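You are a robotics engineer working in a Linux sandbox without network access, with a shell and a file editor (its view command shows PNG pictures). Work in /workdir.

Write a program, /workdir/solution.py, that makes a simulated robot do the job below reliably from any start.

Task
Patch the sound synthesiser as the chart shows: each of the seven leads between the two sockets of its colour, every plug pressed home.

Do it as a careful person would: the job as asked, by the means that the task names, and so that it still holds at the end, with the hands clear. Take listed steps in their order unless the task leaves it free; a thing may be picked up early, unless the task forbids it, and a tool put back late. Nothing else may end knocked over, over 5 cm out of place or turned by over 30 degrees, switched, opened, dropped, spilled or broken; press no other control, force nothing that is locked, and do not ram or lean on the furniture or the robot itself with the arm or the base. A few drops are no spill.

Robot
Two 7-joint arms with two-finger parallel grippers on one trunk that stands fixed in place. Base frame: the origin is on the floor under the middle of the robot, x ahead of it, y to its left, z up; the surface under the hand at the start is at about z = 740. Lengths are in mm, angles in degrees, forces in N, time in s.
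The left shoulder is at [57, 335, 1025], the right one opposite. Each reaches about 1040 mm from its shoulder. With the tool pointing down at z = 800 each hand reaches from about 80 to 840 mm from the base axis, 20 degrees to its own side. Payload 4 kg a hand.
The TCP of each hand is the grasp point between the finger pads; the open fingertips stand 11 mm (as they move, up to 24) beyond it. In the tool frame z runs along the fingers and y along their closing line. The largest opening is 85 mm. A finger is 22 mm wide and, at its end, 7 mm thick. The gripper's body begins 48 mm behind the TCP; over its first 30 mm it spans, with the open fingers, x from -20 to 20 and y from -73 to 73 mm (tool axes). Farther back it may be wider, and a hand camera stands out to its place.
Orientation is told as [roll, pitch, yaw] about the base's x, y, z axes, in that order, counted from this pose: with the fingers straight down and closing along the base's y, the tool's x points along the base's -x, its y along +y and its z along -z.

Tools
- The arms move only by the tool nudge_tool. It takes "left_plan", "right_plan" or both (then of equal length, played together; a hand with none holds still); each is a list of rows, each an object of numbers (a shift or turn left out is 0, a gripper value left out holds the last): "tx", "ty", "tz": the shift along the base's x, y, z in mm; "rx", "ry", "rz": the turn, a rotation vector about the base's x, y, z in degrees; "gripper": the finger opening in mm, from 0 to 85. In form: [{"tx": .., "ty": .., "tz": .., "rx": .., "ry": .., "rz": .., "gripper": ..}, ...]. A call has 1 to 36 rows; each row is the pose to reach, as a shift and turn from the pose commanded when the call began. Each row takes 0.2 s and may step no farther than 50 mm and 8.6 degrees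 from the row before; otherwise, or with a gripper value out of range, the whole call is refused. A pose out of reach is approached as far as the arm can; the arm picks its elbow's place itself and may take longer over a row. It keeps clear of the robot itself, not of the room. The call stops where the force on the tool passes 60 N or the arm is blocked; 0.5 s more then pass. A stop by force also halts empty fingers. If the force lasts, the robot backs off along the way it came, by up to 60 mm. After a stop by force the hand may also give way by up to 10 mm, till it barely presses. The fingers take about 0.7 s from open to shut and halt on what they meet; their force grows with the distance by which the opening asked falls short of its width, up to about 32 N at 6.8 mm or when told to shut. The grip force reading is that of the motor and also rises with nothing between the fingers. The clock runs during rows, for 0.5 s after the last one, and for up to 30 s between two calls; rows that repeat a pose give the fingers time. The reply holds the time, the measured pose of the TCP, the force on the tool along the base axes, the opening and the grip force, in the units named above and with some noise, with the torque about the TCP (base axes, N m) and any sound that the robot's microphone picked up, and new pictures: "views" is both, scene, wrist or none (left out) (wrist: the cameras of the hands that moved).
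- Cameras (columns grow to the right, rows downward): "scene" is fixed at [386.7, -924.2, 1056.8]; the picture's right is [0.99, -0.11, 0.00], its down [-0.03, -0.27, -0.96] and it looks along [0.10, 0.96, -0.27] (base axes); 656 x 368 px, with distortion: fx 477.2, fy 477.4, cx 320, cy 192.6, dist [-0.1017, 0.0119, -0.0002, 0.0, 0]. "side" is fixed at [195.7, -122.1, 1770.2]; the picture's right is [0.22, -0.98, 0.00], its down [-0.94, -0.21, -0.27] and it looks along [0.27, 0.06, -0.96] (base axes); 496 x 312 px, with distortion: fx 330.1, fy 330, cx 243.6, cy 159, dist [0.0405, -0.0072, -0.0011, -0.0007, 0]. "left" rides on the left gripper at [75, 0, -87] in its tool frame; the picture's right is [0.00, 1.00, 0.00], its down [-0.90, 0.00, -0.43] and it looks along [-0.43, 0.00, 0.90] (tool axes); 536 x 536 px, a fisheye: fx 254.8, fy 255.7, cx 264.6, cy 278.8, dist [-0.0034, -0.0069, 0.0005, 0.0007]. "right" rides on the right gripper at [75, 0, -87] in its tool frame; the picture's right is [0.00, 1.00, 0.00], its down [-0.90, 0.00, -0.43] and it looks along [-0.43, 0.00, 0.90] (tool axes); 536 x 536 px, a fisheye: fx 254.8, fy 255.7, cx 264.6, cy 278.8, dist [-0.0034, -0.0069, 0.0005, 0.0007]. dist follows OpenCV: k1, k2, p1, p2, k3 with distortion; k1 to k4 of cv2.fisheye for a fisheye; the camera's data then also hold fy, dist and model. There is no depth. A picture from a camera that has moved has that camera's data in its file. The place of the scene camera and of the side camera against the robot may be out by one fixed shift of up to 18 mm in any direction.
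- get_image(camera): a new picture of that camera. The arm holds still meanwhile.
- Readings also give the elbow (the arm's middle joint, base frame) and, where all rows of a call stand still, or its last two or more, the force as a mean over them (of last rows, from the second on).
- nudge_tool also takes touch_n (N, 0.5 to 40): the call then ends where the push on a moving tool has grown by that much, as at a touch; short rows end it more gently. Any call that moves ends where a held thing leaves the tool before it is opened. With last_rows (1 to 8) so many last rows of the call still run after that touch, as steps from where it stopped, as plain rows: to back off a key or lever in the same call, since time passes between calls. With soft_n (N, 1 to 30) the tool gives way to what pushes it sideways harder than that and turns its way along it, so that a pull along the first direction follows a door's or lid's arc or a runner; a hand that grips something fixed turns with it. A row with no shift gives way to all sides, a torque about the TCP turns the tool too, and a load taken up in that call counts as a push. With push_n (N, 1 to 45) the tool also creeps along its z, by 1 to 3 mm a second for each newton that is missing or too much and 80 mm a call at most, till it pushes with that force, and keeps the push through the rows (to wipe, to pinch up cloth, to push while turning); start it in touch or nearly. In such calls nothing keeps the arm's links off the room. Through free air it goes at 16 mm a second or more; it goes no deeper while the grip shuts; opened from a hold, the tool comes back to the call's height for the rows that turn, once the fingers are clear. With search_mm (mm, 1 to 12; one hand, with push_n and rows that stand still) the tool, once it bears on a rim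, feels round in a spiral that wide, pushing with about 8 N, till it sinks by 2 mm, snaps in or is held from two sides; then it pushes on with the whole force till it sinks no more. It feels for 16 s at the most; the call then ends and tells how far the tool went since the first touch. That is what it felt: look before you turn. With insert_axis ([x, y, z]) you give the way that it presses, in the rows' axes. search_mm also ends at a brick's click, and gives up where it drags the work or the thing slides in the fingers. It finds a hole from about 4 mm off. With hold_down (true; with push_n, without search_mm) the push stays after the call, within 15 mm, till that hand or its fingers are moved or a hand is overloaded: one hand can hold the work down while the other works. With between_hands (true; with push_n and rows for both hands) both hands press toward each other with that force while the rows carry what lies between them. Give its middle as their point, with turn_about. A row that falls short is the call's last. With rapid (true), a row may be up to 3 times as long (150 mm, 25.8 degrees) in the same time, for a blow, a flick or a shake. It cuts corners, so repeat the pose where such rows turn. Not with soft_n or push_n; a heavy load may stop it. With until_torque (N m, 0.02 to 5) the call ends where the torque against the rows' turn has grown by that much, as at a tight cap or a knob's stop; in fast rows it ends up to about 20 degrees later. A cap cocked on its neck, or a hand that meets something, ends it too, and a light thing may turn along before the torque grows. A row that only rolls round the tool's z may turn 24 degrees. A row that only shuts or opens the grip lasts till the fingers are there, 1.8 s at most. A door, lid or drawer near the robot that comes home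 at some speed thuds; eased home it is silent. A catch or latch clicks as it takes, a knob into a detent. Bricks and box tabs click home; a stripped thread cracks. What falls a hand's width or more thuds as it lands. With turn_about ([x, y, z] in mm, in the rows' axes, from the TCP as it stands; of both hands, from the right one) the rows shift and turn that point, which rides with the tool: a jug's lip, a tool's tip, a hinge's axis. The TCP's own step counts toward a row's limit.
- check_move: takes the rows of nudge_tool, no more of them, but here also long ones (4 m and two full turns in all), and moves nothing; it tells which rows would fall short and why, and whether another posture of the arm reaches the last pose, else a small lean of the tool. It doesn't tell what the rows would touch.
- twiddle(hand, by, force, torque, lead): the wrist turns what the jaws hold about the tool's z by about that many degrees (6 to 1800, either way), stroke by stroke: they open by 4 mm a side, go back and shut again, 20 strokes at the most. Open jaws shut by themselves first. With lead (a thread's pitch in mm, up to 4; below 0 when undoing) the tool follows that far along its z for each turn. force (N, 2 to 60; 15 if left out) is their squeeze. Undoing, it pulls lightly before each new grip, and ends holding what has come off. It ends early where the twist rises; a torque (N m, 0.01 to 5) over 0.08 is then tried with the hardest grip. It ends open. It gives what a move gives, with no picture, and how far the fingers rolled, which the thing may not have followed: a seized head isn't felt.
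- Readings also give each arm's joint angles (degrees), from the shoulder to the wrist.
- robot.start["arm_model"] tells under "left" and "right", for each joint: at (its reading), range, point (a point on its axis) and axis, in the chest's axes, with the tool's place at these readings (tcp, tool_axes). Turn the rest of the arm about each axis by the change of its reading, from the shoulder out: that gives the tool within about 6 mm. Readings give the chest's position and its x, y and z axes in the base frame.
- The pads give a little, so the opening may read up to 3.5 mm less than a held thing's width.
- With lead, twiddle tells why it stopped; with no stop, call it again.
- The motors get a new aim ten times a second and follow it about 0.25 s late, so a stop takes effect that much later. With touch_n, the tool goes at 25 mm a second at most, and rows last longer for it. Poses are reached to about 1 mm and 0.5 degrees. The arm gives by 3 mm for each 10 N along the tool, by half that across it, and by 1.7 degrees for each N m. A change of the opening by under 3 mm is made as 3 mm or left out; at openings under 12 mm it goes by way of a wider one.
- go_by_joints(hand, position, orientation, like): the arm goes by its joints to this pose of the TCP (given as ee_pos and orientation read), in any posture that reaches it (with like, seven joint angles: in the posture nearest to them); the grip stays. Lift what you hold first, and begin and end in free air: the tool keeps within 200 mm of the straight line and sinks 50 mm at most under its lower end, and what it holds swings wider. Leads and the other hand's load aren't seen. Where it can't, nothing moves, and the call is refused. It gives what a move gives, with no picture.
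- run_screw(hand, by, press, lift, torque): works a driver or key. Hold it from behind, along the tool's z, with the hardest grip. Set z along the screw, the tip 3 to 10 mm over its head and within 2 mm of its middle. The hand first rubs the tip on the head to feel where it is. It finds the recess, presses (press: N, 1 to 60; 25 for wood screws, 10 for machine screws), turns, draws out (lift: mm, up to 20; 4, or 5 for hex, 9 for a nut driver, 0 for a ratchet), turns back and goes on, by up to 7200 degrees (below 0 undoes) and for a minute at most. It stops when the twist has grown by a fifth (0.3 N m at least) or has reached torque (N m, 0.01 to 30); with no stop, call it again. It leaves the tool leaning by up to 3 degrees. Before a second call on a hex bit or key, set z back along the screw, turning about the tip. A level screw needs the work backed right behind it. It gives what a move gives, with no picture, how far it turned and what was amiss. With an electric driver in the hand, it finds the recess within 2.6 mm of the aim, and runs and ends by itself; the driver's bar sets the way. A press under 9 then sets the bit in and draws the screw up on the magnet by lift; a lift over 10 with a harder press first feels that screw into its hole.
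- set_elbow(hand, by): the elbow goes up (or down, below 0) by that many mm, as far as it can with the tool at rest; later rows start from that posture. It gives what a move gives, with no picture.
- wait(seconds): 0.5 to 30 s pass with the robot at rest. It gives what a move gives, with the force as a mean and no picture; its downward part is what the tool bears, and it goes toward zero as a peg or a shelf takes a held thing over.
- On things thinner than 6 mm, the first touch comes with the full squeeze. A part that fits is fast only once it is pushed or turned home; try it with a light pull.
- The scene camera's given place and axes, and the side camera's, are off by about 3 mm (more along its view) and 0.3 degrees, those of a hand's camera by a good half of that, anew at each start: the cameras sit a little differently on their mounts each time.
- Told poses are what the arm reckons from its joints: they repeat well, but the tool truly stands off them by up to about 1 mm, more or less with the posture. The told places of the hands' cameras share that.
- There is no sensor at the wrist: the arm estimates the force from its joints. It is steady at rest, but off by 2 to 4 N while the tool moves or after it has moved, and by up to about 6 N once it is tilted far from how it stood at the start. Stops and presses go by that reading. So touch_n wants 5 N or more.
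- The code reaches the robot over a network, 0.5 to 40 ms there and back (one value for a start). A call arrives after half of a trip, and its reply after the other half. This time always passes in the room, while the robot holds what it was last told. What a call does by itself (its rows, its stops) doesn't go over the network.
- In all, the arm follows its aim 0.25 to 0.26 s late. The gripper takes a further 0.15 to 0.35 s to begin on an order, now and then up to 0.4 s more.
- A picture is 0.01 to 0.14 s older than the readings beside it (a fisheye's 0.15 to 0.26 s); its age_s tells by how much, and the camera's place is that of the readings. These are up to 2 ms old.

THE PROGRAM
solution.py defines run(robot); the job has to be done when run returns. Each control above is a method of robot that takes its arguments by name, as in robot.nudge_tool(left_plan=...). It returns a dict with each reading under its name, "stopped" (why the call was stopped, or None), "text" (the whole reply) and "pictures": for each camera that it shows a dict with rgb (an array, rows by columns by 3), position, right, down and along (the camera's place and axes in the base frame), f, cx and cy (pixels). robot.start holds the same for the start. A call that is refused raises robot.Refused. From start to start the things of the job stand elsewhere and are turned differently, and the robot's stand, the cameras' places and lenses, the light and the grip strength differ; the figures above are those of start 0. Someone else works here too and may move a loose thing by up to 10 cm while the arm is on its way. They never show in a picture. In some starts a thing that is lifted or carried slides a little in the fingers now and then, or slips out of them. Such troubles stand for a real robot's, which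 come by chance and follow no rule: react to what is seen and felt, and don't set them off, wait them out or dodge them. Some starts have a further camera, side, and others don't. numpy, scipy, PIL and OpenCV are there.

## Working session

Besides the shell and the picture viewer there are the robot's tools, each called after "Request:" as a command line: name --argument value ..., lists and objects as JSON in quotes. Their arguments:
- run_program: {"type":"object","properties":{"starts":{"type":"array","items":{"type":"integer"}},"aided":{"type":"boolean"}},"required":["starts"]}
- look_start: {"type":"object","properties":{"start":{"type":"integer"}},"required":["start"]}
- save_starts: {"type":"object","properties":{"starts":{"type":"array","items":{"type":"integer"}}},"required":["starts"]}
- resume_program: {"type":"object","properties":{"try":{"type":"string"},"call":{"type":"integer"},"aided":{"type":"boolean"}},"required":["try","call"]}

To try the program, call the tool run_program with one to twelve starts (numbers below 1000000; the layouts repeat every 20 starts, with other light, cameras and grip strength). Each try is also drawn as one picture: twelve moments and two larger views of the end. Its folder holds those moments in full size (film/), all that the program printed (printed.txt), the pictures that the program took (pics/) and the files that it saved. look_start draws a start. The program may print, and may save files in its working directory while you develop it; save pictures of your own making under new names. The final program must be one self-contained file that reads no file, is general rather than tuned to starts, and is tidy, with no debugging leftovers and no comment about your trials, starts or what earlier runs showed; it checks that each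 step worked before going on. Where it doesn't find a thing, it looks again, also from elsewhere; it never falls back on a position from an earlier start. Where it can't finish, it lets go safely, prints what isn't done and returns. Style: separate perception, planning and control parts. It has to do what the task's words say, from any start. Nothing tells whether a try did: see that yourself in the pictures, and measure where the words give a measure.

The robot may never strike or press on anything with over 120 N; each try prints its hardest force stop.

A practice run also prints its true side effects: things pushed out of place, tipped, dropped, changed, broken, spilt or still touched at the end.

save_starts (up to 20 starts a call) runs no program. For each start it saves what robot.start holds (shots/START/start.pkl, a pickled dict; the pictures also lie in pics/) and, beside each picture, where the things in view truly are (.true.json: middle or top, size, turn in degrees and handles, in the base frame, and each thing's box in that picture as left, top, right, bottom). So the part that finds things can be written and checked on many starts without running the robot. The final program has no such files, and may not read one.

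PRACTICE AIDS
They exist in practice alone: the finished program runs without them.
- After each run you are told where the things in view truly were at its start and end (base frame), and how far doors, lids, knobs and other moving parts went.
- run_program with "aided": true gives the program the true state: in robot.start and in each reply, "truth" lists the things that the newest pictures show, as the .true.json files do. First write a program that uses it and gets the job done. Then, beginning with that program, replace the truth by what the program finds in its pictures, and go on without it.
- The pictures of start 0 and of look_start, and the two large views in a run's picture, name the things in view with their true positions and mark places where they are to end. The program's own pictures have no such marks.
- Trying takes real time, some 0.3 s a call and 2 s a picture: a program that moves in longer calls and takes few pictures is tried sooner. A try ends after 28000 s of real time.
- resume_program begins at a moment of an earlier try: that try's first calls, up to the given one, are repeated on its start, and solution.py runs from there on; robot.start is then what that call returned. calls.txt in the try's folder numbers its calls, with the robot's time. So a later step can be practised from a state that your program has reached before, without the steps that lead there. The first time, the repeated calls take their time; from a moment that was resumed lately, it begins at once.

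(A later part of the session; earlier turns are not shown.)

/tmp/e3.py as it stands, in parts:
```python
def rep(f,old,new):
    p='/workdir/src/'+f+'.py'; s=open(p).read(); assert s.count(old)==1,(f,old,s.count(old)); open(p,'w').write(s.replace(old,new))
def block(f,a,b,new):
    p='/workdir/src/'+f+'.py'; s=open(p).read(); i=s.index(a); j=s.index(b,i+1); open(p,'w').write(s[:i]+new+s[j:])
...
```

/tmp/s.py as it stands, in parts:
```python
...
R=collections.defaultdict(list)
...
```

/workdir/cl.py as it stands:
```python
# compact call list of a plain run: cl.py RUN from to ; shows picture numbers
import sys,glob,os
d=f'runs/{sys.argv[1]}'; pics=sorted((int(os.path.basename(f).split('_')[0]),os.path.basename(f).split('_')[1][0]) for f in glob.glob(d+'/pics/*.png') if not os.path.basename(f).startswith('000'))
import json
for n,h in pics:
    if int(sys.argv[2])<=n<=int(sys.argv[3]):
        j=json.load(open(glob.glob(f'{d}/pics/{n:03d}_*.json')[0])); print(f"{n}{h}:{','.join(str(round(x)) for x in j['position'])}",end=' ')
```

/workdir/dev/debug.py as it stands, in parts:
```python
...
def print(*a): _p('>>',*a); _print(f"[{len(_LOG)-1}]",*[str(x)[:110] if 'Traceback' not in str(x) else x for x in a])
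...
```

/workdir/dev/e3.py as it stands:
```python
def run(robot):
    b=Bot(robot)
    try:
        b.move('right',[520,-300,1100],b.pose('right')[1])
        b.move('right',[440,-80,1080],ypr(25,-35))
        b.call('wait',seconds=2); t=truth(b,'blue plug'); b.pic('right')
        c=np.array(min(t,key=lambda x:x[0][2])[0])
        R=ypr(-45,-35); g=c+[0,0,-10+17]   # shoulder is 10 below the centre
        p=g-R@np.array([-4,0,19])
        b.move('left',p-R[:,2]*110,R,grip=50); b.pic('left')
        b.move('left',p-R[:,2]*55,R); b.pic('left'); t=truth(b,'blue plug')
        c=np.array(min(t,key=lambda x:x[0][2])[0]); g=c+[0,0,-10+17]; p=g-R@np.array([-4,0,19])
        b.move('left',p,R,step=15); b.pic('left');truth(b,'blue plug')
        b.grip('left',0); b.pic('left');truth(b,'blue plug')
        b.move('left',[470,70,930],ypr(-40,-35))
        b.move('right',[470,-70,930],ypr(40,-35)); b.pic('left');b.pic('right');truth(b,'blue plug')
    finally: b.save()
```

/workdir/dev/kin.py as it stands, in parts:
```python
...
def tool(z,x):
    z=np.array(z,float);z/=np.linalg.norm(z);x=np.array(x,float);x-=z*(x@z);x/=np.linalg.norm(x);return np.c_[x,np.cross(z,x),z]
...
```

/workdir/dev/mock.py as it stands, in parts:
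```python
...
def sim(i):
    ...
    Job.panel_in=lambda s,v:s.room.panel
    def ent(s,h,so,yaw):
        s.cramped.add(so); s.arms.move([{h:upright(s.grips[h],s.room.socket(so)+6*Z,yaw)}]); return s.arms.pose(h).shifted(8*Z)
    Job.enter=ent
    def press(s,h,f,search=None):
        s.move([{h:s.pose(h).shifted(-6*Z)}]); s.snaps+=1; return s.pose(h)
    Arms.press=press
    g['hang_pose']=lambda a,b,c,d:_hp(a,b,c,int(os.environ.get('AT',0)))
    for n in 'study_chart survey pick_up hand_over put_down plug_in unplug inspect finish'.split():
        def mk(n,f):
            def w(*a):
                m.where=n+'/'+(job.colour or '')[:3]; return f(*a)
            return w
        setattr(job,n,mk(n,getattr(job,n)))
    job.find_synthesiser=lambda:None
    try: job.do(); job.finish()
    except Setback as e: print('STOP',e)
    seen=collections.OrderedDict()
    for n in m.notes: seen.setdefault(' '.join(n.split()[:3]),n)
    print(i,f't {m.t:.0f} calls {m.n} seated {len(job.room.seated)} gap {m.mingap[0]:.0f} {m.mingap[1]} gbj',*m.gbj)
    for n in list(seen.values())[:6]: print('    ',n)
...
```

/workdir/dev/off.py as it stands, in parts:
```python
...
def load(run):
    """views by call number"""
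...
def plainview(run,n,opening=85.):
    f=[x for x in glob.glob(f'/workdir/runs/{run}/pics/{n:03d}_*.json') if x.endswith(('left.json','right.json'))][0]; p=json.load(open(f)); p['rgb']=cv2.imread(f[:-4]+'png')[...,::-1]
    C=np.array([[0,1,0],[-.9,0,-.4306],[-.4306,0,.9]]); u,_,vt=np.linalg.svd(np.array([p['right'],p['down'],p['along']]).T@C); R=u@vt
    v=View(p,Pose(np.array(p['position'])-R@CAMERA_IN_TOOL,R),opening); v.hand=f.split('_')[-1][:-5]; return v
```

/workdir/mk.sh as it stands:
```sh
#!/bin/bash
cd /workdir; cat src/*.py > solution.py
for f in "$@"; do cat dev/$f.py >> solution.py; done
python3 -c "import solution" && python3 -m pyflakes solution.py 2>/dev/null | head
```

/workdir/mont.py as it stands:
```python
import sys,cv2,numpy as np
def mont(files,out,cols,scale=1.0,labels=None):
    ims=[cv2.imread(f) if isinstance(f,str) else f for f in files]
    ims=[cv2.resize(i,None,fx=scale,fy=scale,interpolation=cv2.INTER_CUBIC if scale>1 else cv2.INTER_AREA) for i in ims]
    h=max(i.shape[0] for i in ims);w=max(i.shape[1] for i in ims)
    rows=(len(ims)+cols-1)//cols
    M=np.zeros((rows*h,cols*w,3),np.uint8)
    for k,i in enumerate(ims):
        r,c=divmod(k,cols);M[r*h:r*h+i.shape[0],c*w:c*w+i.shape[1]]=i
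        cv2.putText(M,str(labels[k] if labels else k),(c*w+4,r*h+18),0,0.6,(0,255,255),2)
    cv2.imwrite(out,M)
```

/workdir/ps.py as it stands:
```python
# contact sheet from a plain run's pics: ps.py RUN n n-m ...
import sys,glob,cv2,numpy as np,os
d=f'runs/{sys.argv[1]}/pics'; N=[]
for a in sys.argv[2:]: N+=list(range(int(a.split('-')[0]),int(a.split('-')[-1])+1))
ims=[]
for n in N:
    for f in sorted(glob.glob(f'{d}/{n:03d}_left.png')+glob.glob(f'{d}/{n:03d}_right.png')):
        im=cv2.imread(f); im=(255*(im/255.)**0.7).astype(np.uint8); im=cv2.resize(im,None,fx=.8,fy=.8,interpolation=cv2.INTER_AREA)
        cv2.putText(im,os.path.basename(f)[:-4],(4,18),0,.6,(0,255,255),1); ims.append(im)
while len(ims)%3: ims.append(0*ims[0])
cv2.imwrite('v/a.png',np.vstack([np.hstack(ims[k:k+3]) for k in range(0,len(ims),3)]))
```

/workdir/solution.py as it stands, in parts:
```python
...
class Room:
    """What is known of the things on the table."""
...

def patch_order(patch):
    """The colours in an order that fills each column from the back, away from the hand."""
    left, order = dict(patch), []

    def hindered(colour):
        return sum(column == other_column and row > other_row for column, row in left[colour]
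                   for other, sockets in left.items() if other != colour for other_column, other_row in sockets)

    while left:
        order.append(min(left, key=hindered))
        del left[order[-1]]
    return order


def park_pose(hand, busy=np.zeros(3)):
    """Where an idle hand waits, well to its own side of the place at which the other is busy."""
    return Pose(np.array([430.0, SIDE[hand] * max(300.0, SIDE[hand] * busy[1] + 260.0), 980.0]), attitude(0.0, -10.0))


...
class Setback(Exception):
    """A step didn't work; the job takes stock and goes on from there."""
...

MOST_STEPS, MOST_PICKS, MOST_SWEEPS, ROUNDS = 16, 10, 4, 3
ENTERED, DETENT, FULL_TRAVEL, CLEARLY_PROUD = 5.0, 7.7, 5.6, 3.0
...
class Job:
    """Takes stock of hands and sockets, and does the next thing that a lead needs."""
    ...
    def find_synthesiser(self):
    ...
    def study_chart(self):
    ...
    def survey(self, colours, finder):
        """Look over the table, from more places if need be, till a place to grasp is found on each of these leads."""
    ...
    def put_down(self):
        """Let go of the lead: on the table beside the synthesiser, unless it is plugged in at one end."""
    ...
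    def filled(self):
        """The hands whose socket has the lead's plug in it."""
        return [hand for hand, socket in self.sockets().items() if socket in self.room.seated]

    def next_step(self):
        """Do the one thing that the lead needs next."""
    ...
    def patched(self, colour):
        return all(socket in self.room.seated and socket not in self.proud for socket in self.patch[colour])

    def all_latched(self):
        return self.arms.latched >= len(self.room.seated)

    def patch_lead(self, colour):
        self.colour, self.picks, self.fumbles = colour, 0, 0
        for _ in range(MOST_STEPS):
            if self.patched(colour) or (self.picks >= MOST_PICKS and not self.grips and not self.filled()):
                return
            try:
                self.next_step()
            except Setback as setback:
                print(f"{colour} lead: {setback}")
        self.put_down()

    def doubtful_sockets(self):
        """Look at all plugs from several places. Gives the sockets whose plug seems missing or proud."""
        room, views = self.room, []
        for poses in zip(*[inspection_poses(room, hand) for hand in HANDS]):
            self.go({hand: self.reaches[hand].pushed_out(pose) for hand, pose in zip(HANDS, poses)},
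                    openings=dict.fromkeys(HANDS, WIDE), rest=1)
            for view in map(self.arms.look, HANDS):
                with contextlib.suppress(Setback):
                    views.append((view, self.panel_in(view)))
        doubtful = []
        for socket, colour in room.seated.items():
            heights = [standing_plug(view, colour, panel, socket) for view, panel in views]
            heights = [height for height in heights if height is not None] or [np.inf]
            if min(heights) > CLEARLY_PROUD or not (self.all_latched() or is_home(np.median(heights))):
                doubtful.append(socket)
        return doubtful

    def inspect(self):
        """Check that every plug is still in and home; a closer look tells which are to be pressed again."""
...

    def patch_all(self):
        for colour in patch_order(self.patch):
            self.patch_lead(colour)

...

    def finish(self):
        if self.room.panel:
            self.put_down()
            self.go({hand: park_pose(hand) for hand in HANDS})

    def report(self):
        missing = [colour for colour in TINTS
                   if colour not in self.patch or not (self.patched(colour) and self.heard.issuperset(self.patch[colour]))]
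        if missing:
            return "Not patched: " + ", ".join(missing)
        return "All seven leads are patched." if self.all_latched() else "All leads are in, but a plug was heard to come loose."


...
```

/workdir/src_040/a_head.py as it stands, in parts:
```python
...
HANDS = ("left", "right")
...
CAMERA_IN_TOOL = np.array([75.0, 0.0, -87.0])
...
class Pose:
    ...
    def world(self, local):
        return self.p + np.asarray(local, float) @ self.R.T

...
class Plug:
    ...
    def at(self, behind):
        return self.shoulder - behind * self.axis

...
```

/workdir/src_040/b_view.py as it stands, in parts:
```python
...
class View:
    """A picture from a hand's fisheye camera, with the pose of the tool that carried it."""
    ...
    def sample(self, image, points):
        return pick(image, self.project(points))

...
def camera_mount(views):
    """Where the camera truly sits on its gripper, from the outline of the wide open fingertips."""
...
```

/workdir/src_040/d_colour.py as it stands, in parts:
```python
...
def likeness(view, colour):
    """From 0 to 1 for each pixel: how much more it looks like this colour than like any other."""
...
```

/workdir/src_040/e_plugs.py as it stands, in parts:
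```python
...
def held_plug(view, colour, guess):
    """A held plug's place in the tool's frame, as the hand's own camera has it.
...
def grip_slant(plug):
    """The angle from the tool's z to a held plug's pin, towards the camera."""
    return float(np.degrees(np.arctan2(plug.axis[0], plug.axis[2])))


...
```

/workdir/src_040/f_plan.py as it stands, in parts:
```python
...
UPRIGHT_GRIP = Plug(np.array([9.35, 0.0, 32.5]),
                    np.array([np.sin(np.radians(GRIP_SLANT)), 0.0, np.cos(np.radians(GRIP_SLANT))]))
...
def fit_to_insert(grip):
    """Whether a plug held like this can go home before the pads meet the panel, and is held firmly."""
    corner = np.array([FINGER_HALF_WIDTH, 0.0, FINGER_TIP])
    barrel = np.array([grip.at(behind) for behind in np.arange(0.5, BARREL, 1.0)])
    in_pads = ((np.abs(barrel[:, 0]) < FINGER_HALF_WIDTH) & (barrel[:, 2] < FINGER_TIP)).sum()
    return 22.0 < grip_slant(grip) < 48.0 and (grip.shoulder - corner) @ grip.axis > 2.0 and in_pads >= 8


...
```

View /workdir/v/a.png

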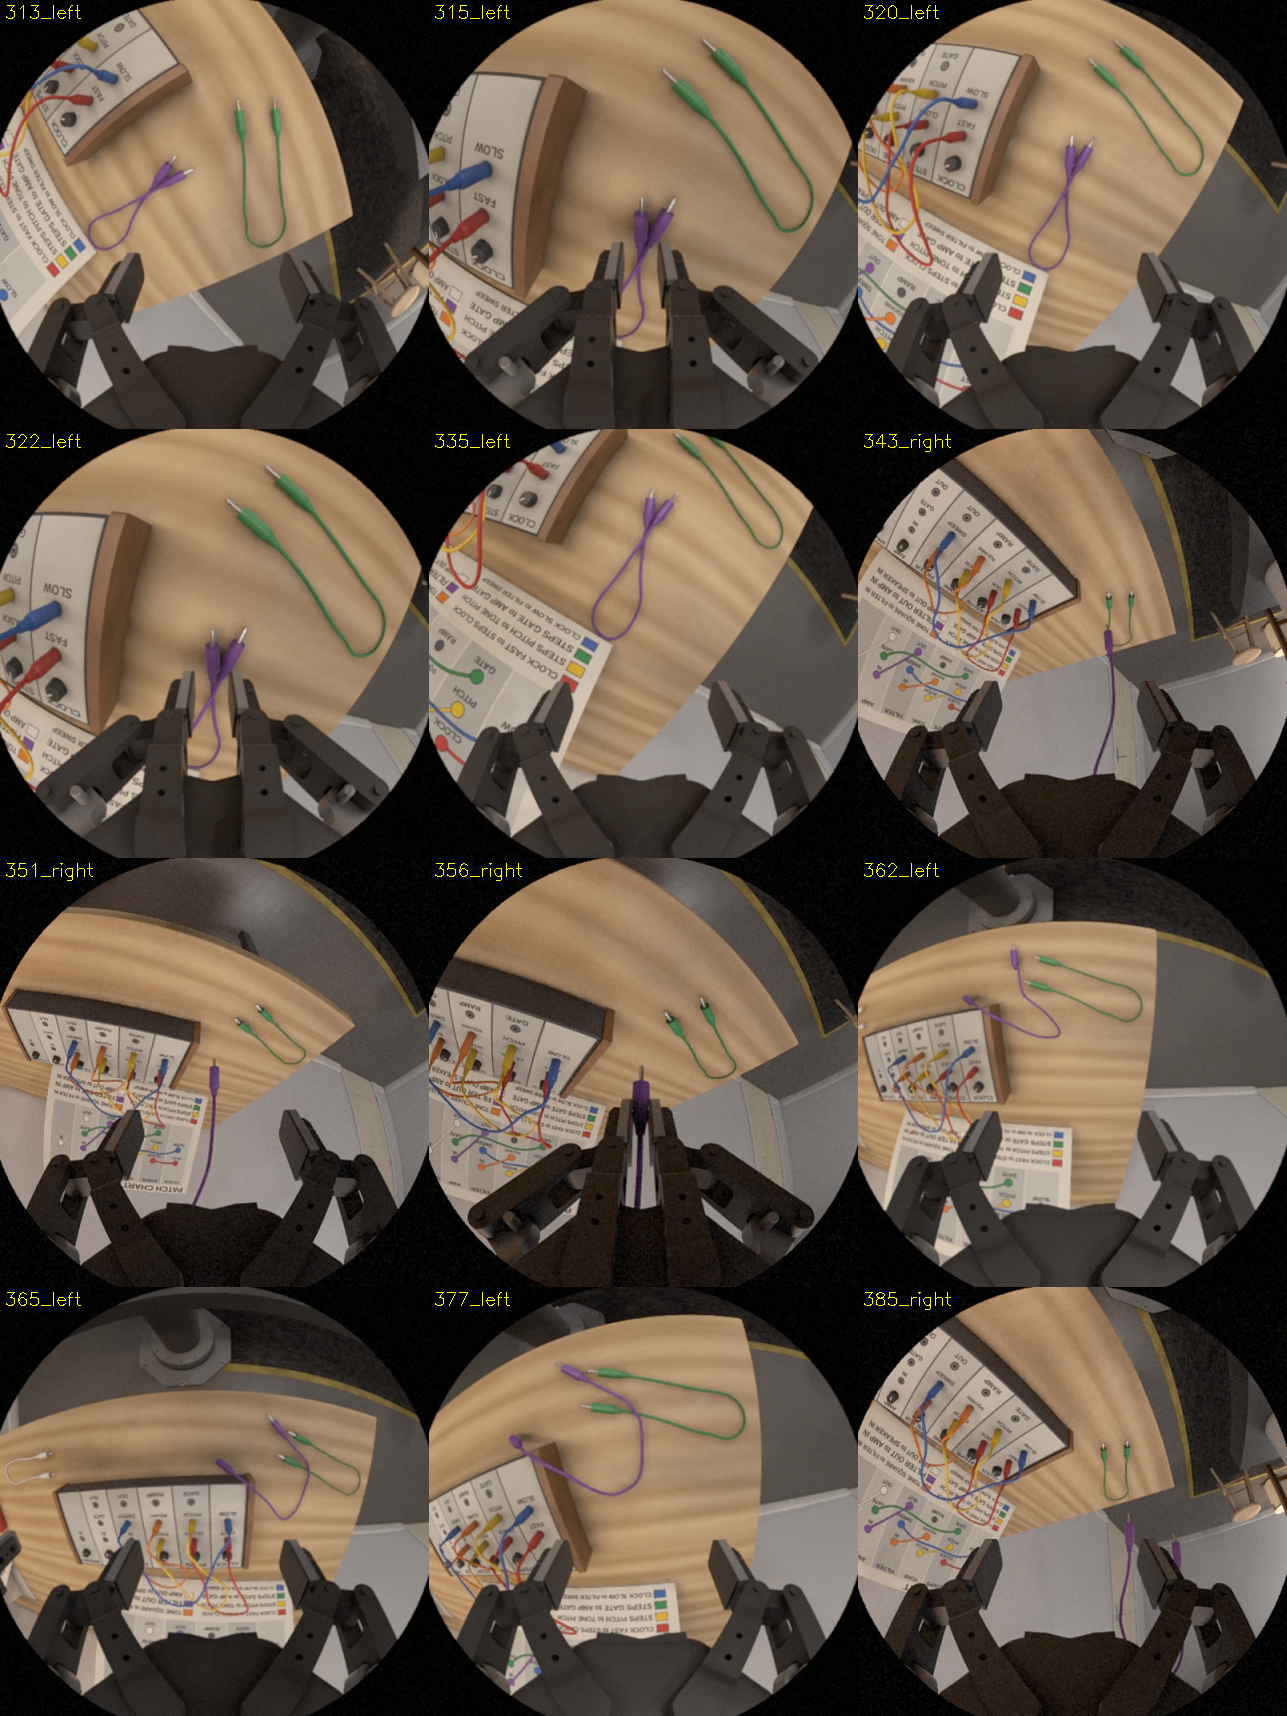

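```bash
cd /workdir; cat > /tmp/h115.py <<'E'
exec(open('/workdir/dev/off.py').read())
run='040_start115'
N=sorted((int(os.path.basename(f).split('_')[0])) for f in glob.glob(f'runs/{run}/pics/*.json') if f.endswith(('left.json','right.json')))
M={}
for h in HANDS:
    f=f'runs/{run}/pics/000_{h}.json'; p=json.load(open(f)); p['rgb']=cv2.imread(f[:-4]+'png')[...,::-1]
    C=np.array([[0,1,0],[-.9,0,-.4306],[-.4306,0,.9]]); u,_,vt=np.linalg.svd(np.array([p['right'],p['down'],p['along']]).T@C); R=u@vt
    v=View(p,Pose(np.array(p['position'])-R@CAMERA_IN_TOOL,R),85.); M[h]=camera_mount([v]); print(h,M[h])
out=[]
for n in N:
    if n<340: continue
    v=plainview(run,n,11.)
    # fingers shut?
    g=v.rgb[400:440,200:330].mean()
    v.position=v.tool.world(M[v.hand])
    like=v.sample(likeness(v,'purple'),v.tool.world(np.array([UPRIGHT_GRIP.at(b) for b in (3,6,10,14)]))).mean()
    pads=v.sample(v.rgb.mean(2),v.tool.world(np.array([(11,s*10,z) for s in(-1,1) for z in (-10,-20)],float))).mean()
    if like>0.3 and pads<45:
        r=held_plug(v,'purple',UPRIGHT_GRIP); out.append(n)
        print(n,v.hand[0],v.position.round(),'like %.2f'%like,'score %.2f'%r.score,r.shoulder.round(1),round(grip_slant(r)),fit_to_insert(r))
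E
python3 /tmp/h115.py
```

```text
left [ 74.05   0.15 -84.85]
right [ 73.4   0.2 -84.9]
356 r [342. 123. 911.] like 0.96 score 0.88 [12.9  0.3 37.1] 36 True
394 r [392. 112. 961.] like 1.00 score 0.75 [10.  -0.3 33. ] 36 True
419 l [371. -90. 876.] like 0.92 score 0.84 [ 9.   0.1 31.8] 36 True
421 r [ 466. -104.  854.] like 0.68 score 0.64 [ 8.7 -0.3 31.3] 36 True
471 l [494. 219. 890.] like 0.75 score 0.36 [15.4 -0.3 41.3] 35 False
486 l [494. 217. 889.] like 0.75 score 0.33 [15.  -0.6 40.5] 35 False
519 r [358.  92. 911.] like 1.00 score 0.85 [ 9.6  0.1 32.7] 36 True
706 l [446. 248. 889.] like 0.59 score 0.33 [16.1 -0.  42.1] 35 False
731 r [366.  59. 907.] like 0.82 score 0.79 [ 9.4  0.  32.5] 35 True
750 l [ 340. -172.  889.] like 0.91 score 0.68 [ 9.6  0.2 33.1] 34 True
772 r [404.  41. 900.] like 0.90 score 0.72 [ 9.2 -0.7 32.6] 34 True
791 r [407.  47. 895.] like 0.80 score 0.74 [ 9.2 -0.  32.7] 34 True
813 r [410.  50. 895.] like 0.83 score 0.71 [ 9.3 -0.5 32.8] 34 True
831 r [405.  47. 894.] like 0.77 score 0.75 [ 8.8 -0.4 31.9] 34 True
850 r [405.  47. 892.] like 0.91 score 0.79 [ 9.1 -0.1 32.3] 34 True
866 r [404.  48. 897.] like 0.80 score 0.70 [ 9.6  0.1 32.8] 35 True
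889 l [388. 264. 890.] like 1.00 score 0.68 [18.2  0.1 44.3] 36 False
912 r [413.  53. 942.] like 0.87 score 0.68 [10.2 -0.2 33.5] 36 True
931 l [347. -37. 884.] like 1.00 score 0.56 [ 8.4 -0.2 31.1] 35 True
945 l [364. -31. 882.] like 0.94 score 0.64 [ 9.1 -0.4 32.4] 34 True
963 l [393. -21. 880.] like 0.82 score 0.66 [ 8.6  0.  31.4] 35 True
982 r [464.  90. 957.] like 0.77 score 0.79 [11.4 -0.1 34.8] 36 True
999 r [462.  94. 982.] like 0.68 score 0.63 [ 7.   0.  28.8] 36 False
1012 r [460. 130. 975.] like 0.97 score 0.75 [ 8.4  0.3 30.8] 36 True
1025 l [479. 230. 890.] like 0.55 score 0.36 [16.5  0.4 42.4] 36 False
1041 r [370.  50. 918.] like 0.78 score 0.77 [ 8.1  0.2 30.9] 34 True
1071 l [ 361. -101.  898.] like 1.00 score 0.79 [ 9.9 -0.6 33.3] 35 True
1090 r [319. 101. 896.] like 0.93 score 0.73 [ 9.3 -1.  33. ] 34 True
1106 r [322.  98. 894.] like 0.83 score 0.74 [ 7.9 -0.4 31.1] 33 True
1126 l [424. 183. 890.] like 0.66 score 0.36 [16.1 -0.2 42.1] 35 False
1146 r [347. 130. 915.] like 0.73 score 0.81 [ 5.2 -0.  26.6] 35 False
1200 l [580. 297. 888.] like 0.93 score 0.50 [17.3  0.7 43.2] 36 False
1226 r [470. 109. 938.] like 0.91 score 0.63 [10.2 -0.2 33.6] 35 True
1244 r [460.  79. 947.] like 0.95 score 0.67 [10.6 -0.2 34.1] 36 True
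1261 r [462. 114. 938.] like 0.95 score 0.50 [11.1 -1.1 34.8] 35 True
1291 r [321. 218. 926.] like 1.00 score 0.76 [ 8.7  0.1 31.9] 34 True
1317 l [ 316. -150.  891.] like 1.00 score 0.70 [ 8.7  0.  31.5] 35 True
1335 r [380.  53. 897.] like 0.73 score 0.76 [ 9.  -0.4 32.3] 34 True
1353 r [376.  54. 893.] like 0.86 score 0.75 [ 9.5  0.1 32.6] 35 True
```

```bash
cd /workdir; python3 cl.py 040_start115 725 815 | fold -w 220; python3 ps.py 040_start115 731 750 752-756 772 774-777 791 793-796
```

```text
726r:280,113,988 728r:280,113,988 731r:364,57,907 736l:372,49,1008 738l:372,49,1008 740l:300,-104,980 742l:300,-104,980 744l:300,-104,980 746l:300,-104,980 750l:338,-172,889 754r:462,-67,866 759r:372,-15,1009 761r:372,-1
5,1009 763r:250,104,986 765r:250,104,986 767r:250,104,986 769r:250,104,986 772r:404,38,900 776r:460,-66,864 781r:372,-14,1008 783r:372,-14,1008 785r:256,111,984 787r:256,111,984 791r:407,44,895 795r:460,-66,865 800r:372,
-14,1008 802r:372,-15,1008 804r:257,108,988 806r:257,108,988 808r:257,108,988 810r:257,108,988 813r:410,47,895 
```

View /workdir/v/a.png

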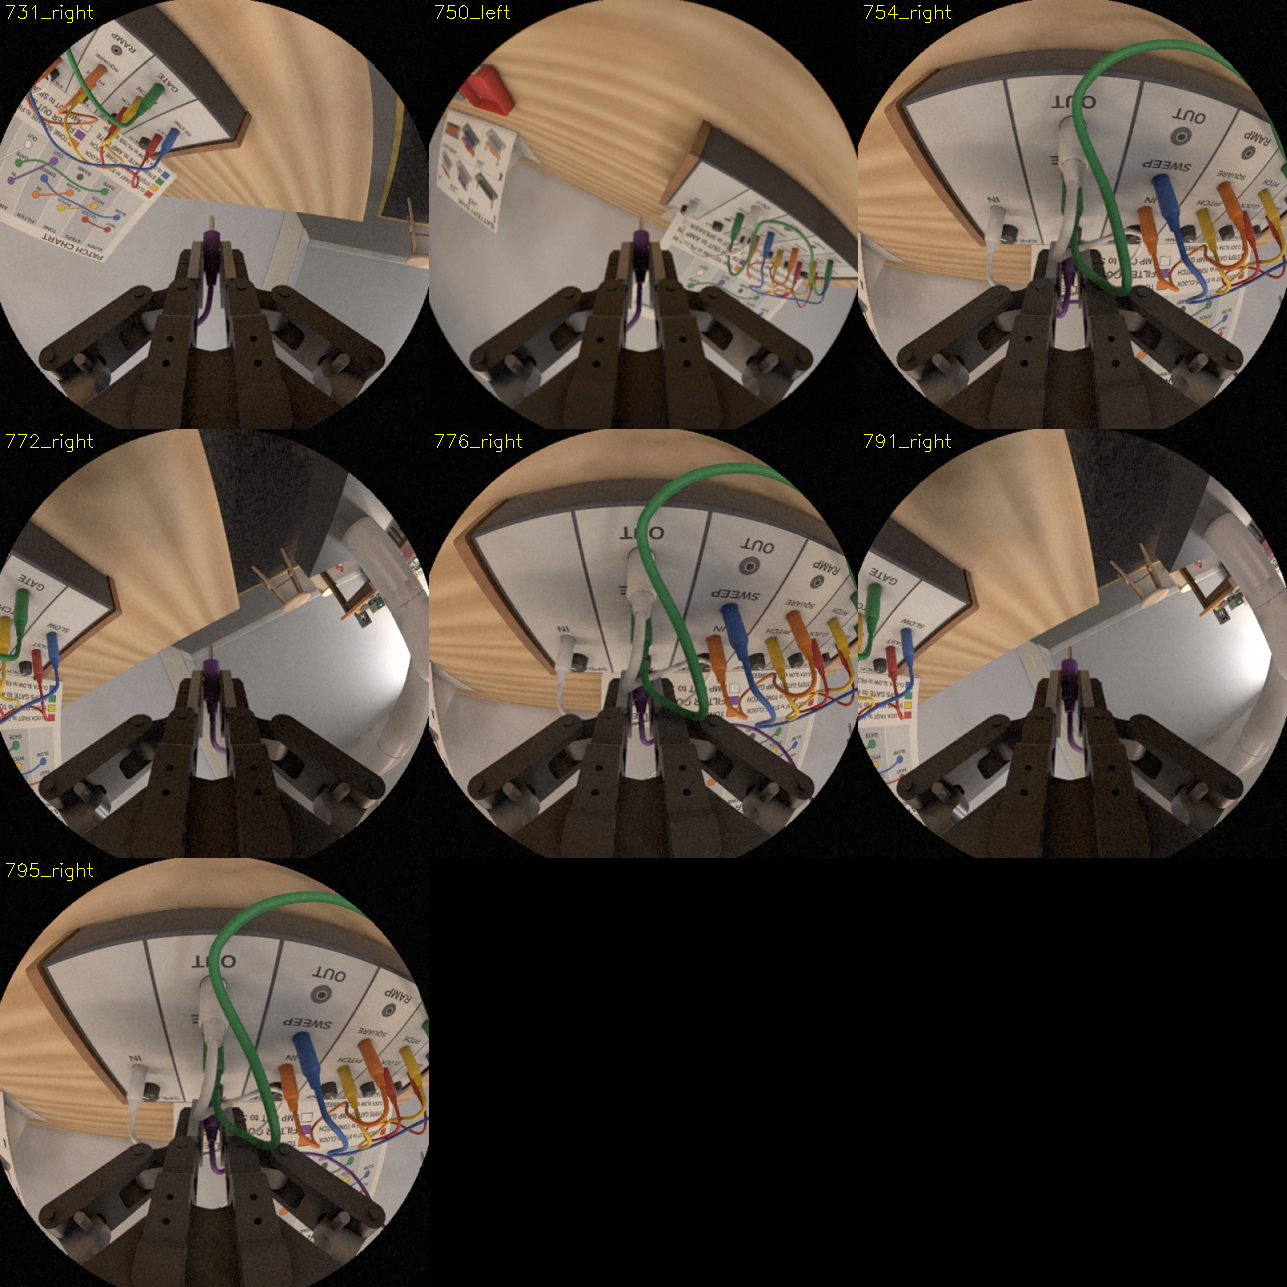

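```bash
cd /workdir; python3 ps.py 040_start115 394 419 421 434 442 450 457 466 469 471 486 484 | head; python3 cl.py 040_start115 466 545 | fold -w 220; sed -n 405,432p runs/040_start115/calls.txt | tr '\n' ';'
```

```text
466l:462,308,1071 467r:462,-273,1071 469l:464,250,981 471l:495,218,892 481l:464,307,1072 482r:462,-273,1072 484l:463,249,982 486l:495,217,891 495l:463,308,1070 496r:462,-273,1071 499l:481,247,981 506r:371,-15,1008 508r:3
71,-15,1008 510r:371,-15,1008 512r:371,-15,1008 514r:264,120,979 516r:264,120,978 519r:357,90,912 527l:405,247,980 529l:432,190,892 535r:371,-14,1008 537r:371,-14,1008 539r:371,-14,1008 541r:371,-14,1008 543r:299,119,985
 545r:299,119,984 405 546.5 s nudge_tool;406 546.6 s get_image;407 548.9 s nudge_tool;408 548.9 s get_image;409 555.2 s nudge_tool;410 555.3 s get_image;411 557.6 s nudge_tool;412 557.6 s get_image;413 564.0 s nudge_tool;414 564.0 s get_image;415 566.4 s nudge_tool;416 566.4 s get_image;417 572.1 s nudge_tool;418 574.2 s nudge_tool;419 575.7 s nudge_tool;420 577.5 s nudge_tool;421 577.5 s get_image;422 577.5 s get_image;423 582.4 s nudge_tool;424 582.4 s get_image;425 584.5 s nudge_tool;426 584.6 s get_image;427 585.5 s nudge_tool;428 586.8 s nudge_tool;429 587.5 s nudge_tool;430 588.8 s nudge_tool;431 589.5 s nudge_tool;432 590.8 s nudge_tool;
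```

View /workdir/v/a.png

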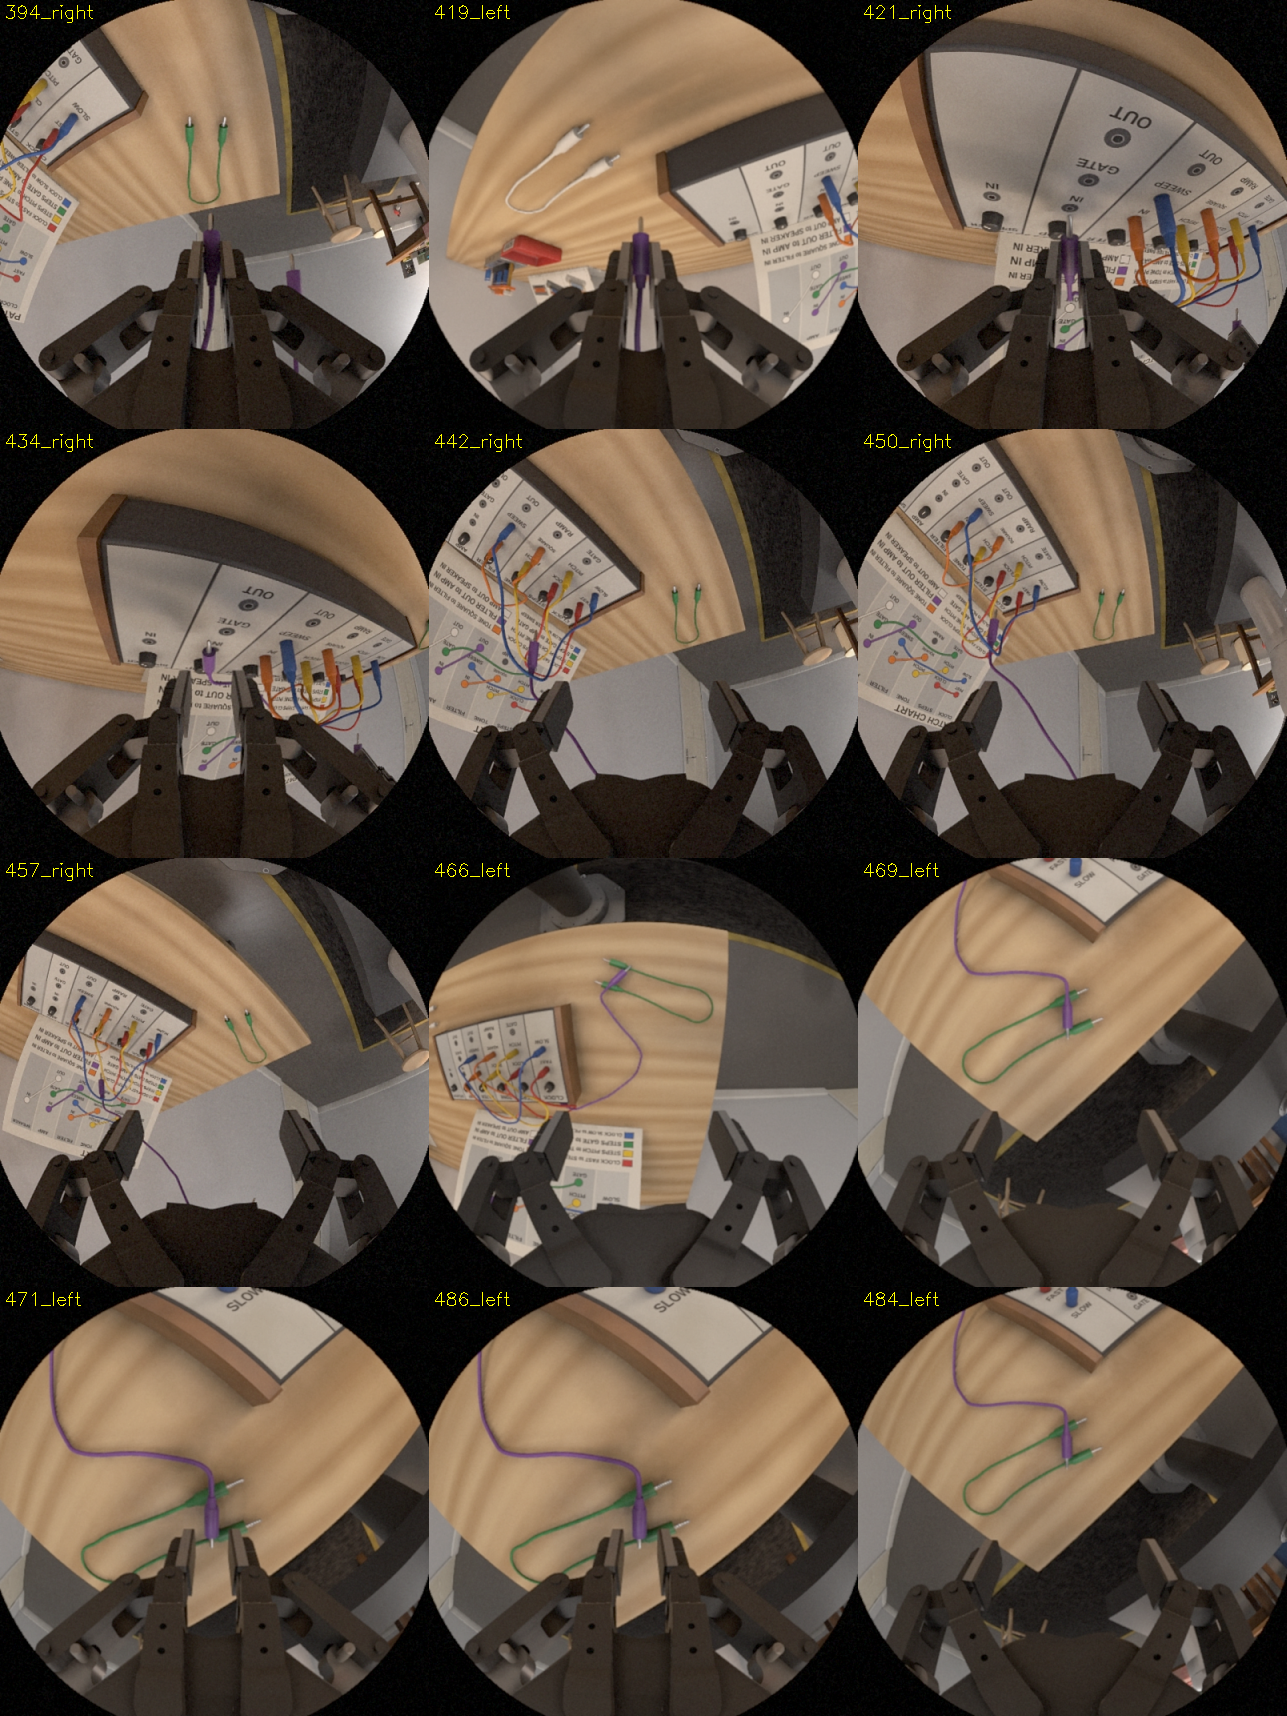

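```bash
cd /workdir; cat > /tmp/e6.py <<'E'
exec(''.join(open('/tmp/e3.py').readlines()[:4]))
rep('h_job','MOST_STEPS, MOST_PICKS, MOST_SWEEPS, ROUNDS = 16, 10, 4, 3','MOST_STEPS, MOST_SETBACKS, MOST_SWEEPS, ROUNDS = 40, 12, 4, 3')
block('h_job','    def patch_lead(','    def doubtful_sockets(','''    def patch_lead(self, colour):
        """Work on a lead till it is patched; after too many setbacks it is laid down for a later round."""
        self.colour, self.picks, self.fumbles, setbacks = colour, 0, 0, 0
        for _ in range(MOST_STEPS):
            if self.patched(colour) or setbacks == MOST_SETBACKS:
                break
            try:
                self.next_step()
            except Setback as setback:
                print(f"{colour} lead: {setback}")
                setbacks += 1
        self.put_down()

''')
block('h_job','    def patch_all(','    def finish(','''    def patch_all(self, patient):
        """Patch the leads in order; if patient, leave those for later that would hide a socket still to be filled."""
        pending = []
        for colour in patch_order(self.patch):
            if not (patient and sockets_hidden(self.patch[colour], pending)):
                self.patch_lead(colour)
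            if not self.patched(colour):
                pending += self.patch[colour]

    def do(self):
        self.find_synthesiser()
        self.study_chart()
        self.survey(list(self.patch), lying_plugs)
        self.patch_all(patient=True)
        for rounds_left in reversed(range(ROUNDS)):
            self.inspect()
            self.patch_all(patient=rounds_left > 0)
            if all(map(self.patched, self.patch)) and self.all_latched():
                return

''')
block('f_plan','def patch_order(','def park_pose(','''def sockets_hidden(filled, others):
    """How often a plug in one of the filled sockets would stand in front of one of the others, in its column."""
    return sum(column == other_column and row > other_row for column, row in filled for other_column, other_row in others)


def patch_order(patch):
    """The colours in an order that fills each column from the back, away from the hand."""
    left, order = dict(patch), []

    def hindrance(colour):
        return sum(sockets_hidden(left[colour], sockets) for other, sockets in left.items() if other != colour)

    while left:
        order.append(min(left, key=hindrance))
        del left[order[-1]]
    return order


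''')
E
python3 /tmp/e6.py; ./mk.sh; diff -r src_040 src | grep -c '^[<>]'; timeout 500 python3 dev/mock.py 3 12 | cut -c1-60
cat > /tmp/logic.py <<'E'
import sys,io,contextlib; sys.path.insert(0,'/workdir')
from solution import *
patch={'red': [(0, 0), (1, 0)], 'yellow': [(1, 1), (2, 0)], 'orange': [(2, 1), (3, 0)], 'blue': [(0, 1), (3, 1)], 'purple': [(3, 2), (4, 0)], 'green': [(1, 2), (4, 1)], 'white': [(4, 2), (5, 0)]}
print(patch_order(patch))
for bad,n in (('purple',0),('purple',5),('purple',20),('purple',999),('red',30),('white',999)):
    j=Job.__new__(Job); j.room=Room(); j.patch=patch; j.proud=set(); j.heard=set(); j.grips={}; j.makeshift=set(); log=[]; left=[n]
    class A: latched=99
    j.arms=A
    for name in ('find_synthesiser','study_chart'): setattr(j,name,lambda:None)
    j.survey=lambda *a:None; j.inspect=lambda:log.append('|')
    def step():
        if j.colour==bad and left[0]>0: left[0]-=1; log.append('x'); raise Setback('x')
        log.append(j.colour[0].upper())
        for s in patch[j.colour]: j.room.seated[s]=j.colour; j.heard.add(s)
    j.next_step=step
    with contextlib.redirect_stdout(io.StringIO()): j.do()
    print(bad,n,''.join(log),j.report())
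E
python3 /tmp/logic.py
```

```text
37
3 t 511 calls 246 seated 14 gap 86 hand_over/whi gbj hand_ov
12 t 527 calls 254 seated 14 gap 78 plug_in/blu gbj study_ch
['red', 'yellow', 'orange', 'blue', 'purple', 'green', 'white']
purple 0 RYOBPGW| All seven leads are patched.
purple 5 RYOBxxxxxPGW| All seven leads are patched.
purple 20 RYOBxxxxxxxxxxxx|xxxxxxxxPGW All seven leads are patched.
purple 999 RYOBxxxxxxxxxxxx|xxxxxxxxxxxx|xxxxxxxxxxxx|xxxxxxxxxxxxGW Not patched: purple
red 30 xxxxxxxxxxxx|xxxxxxxxxxxx|xxxxxxRYOBPGW All seven leads are patched.
white 999 RYOBPGxxxxxxxxxxxx|xxxxxxxxxxxx|xxxxxxxxxxxx|xxxxxxxxxxxx Not patched: white
```

```bash
cd /workdir; rm -rf src_041; cp -r src src_041; md5sum solution.py; grep -c "development only" solution.py; ls runs | sed 's/.*start//' | sort -n | uniq | tr '\n' ' '
```

```text
6eb62beb1098db7b8fa84ccddb87bc7f  solution.py
0
0 1 2 3 4 5 6 7 8 9 10 11 12 13 14 15 18 21 22 23 24 25 26 28 29 30 31 33 34 35 36 37 38 39 40 41 42 43 44 45 46 47 48 49 50 51 52 53 54 55 56 57 58 59 60 61 62 63 64 65 67 68 70 71 72 74 75 77 85 88 91 95 97 111 112 115 117 
```

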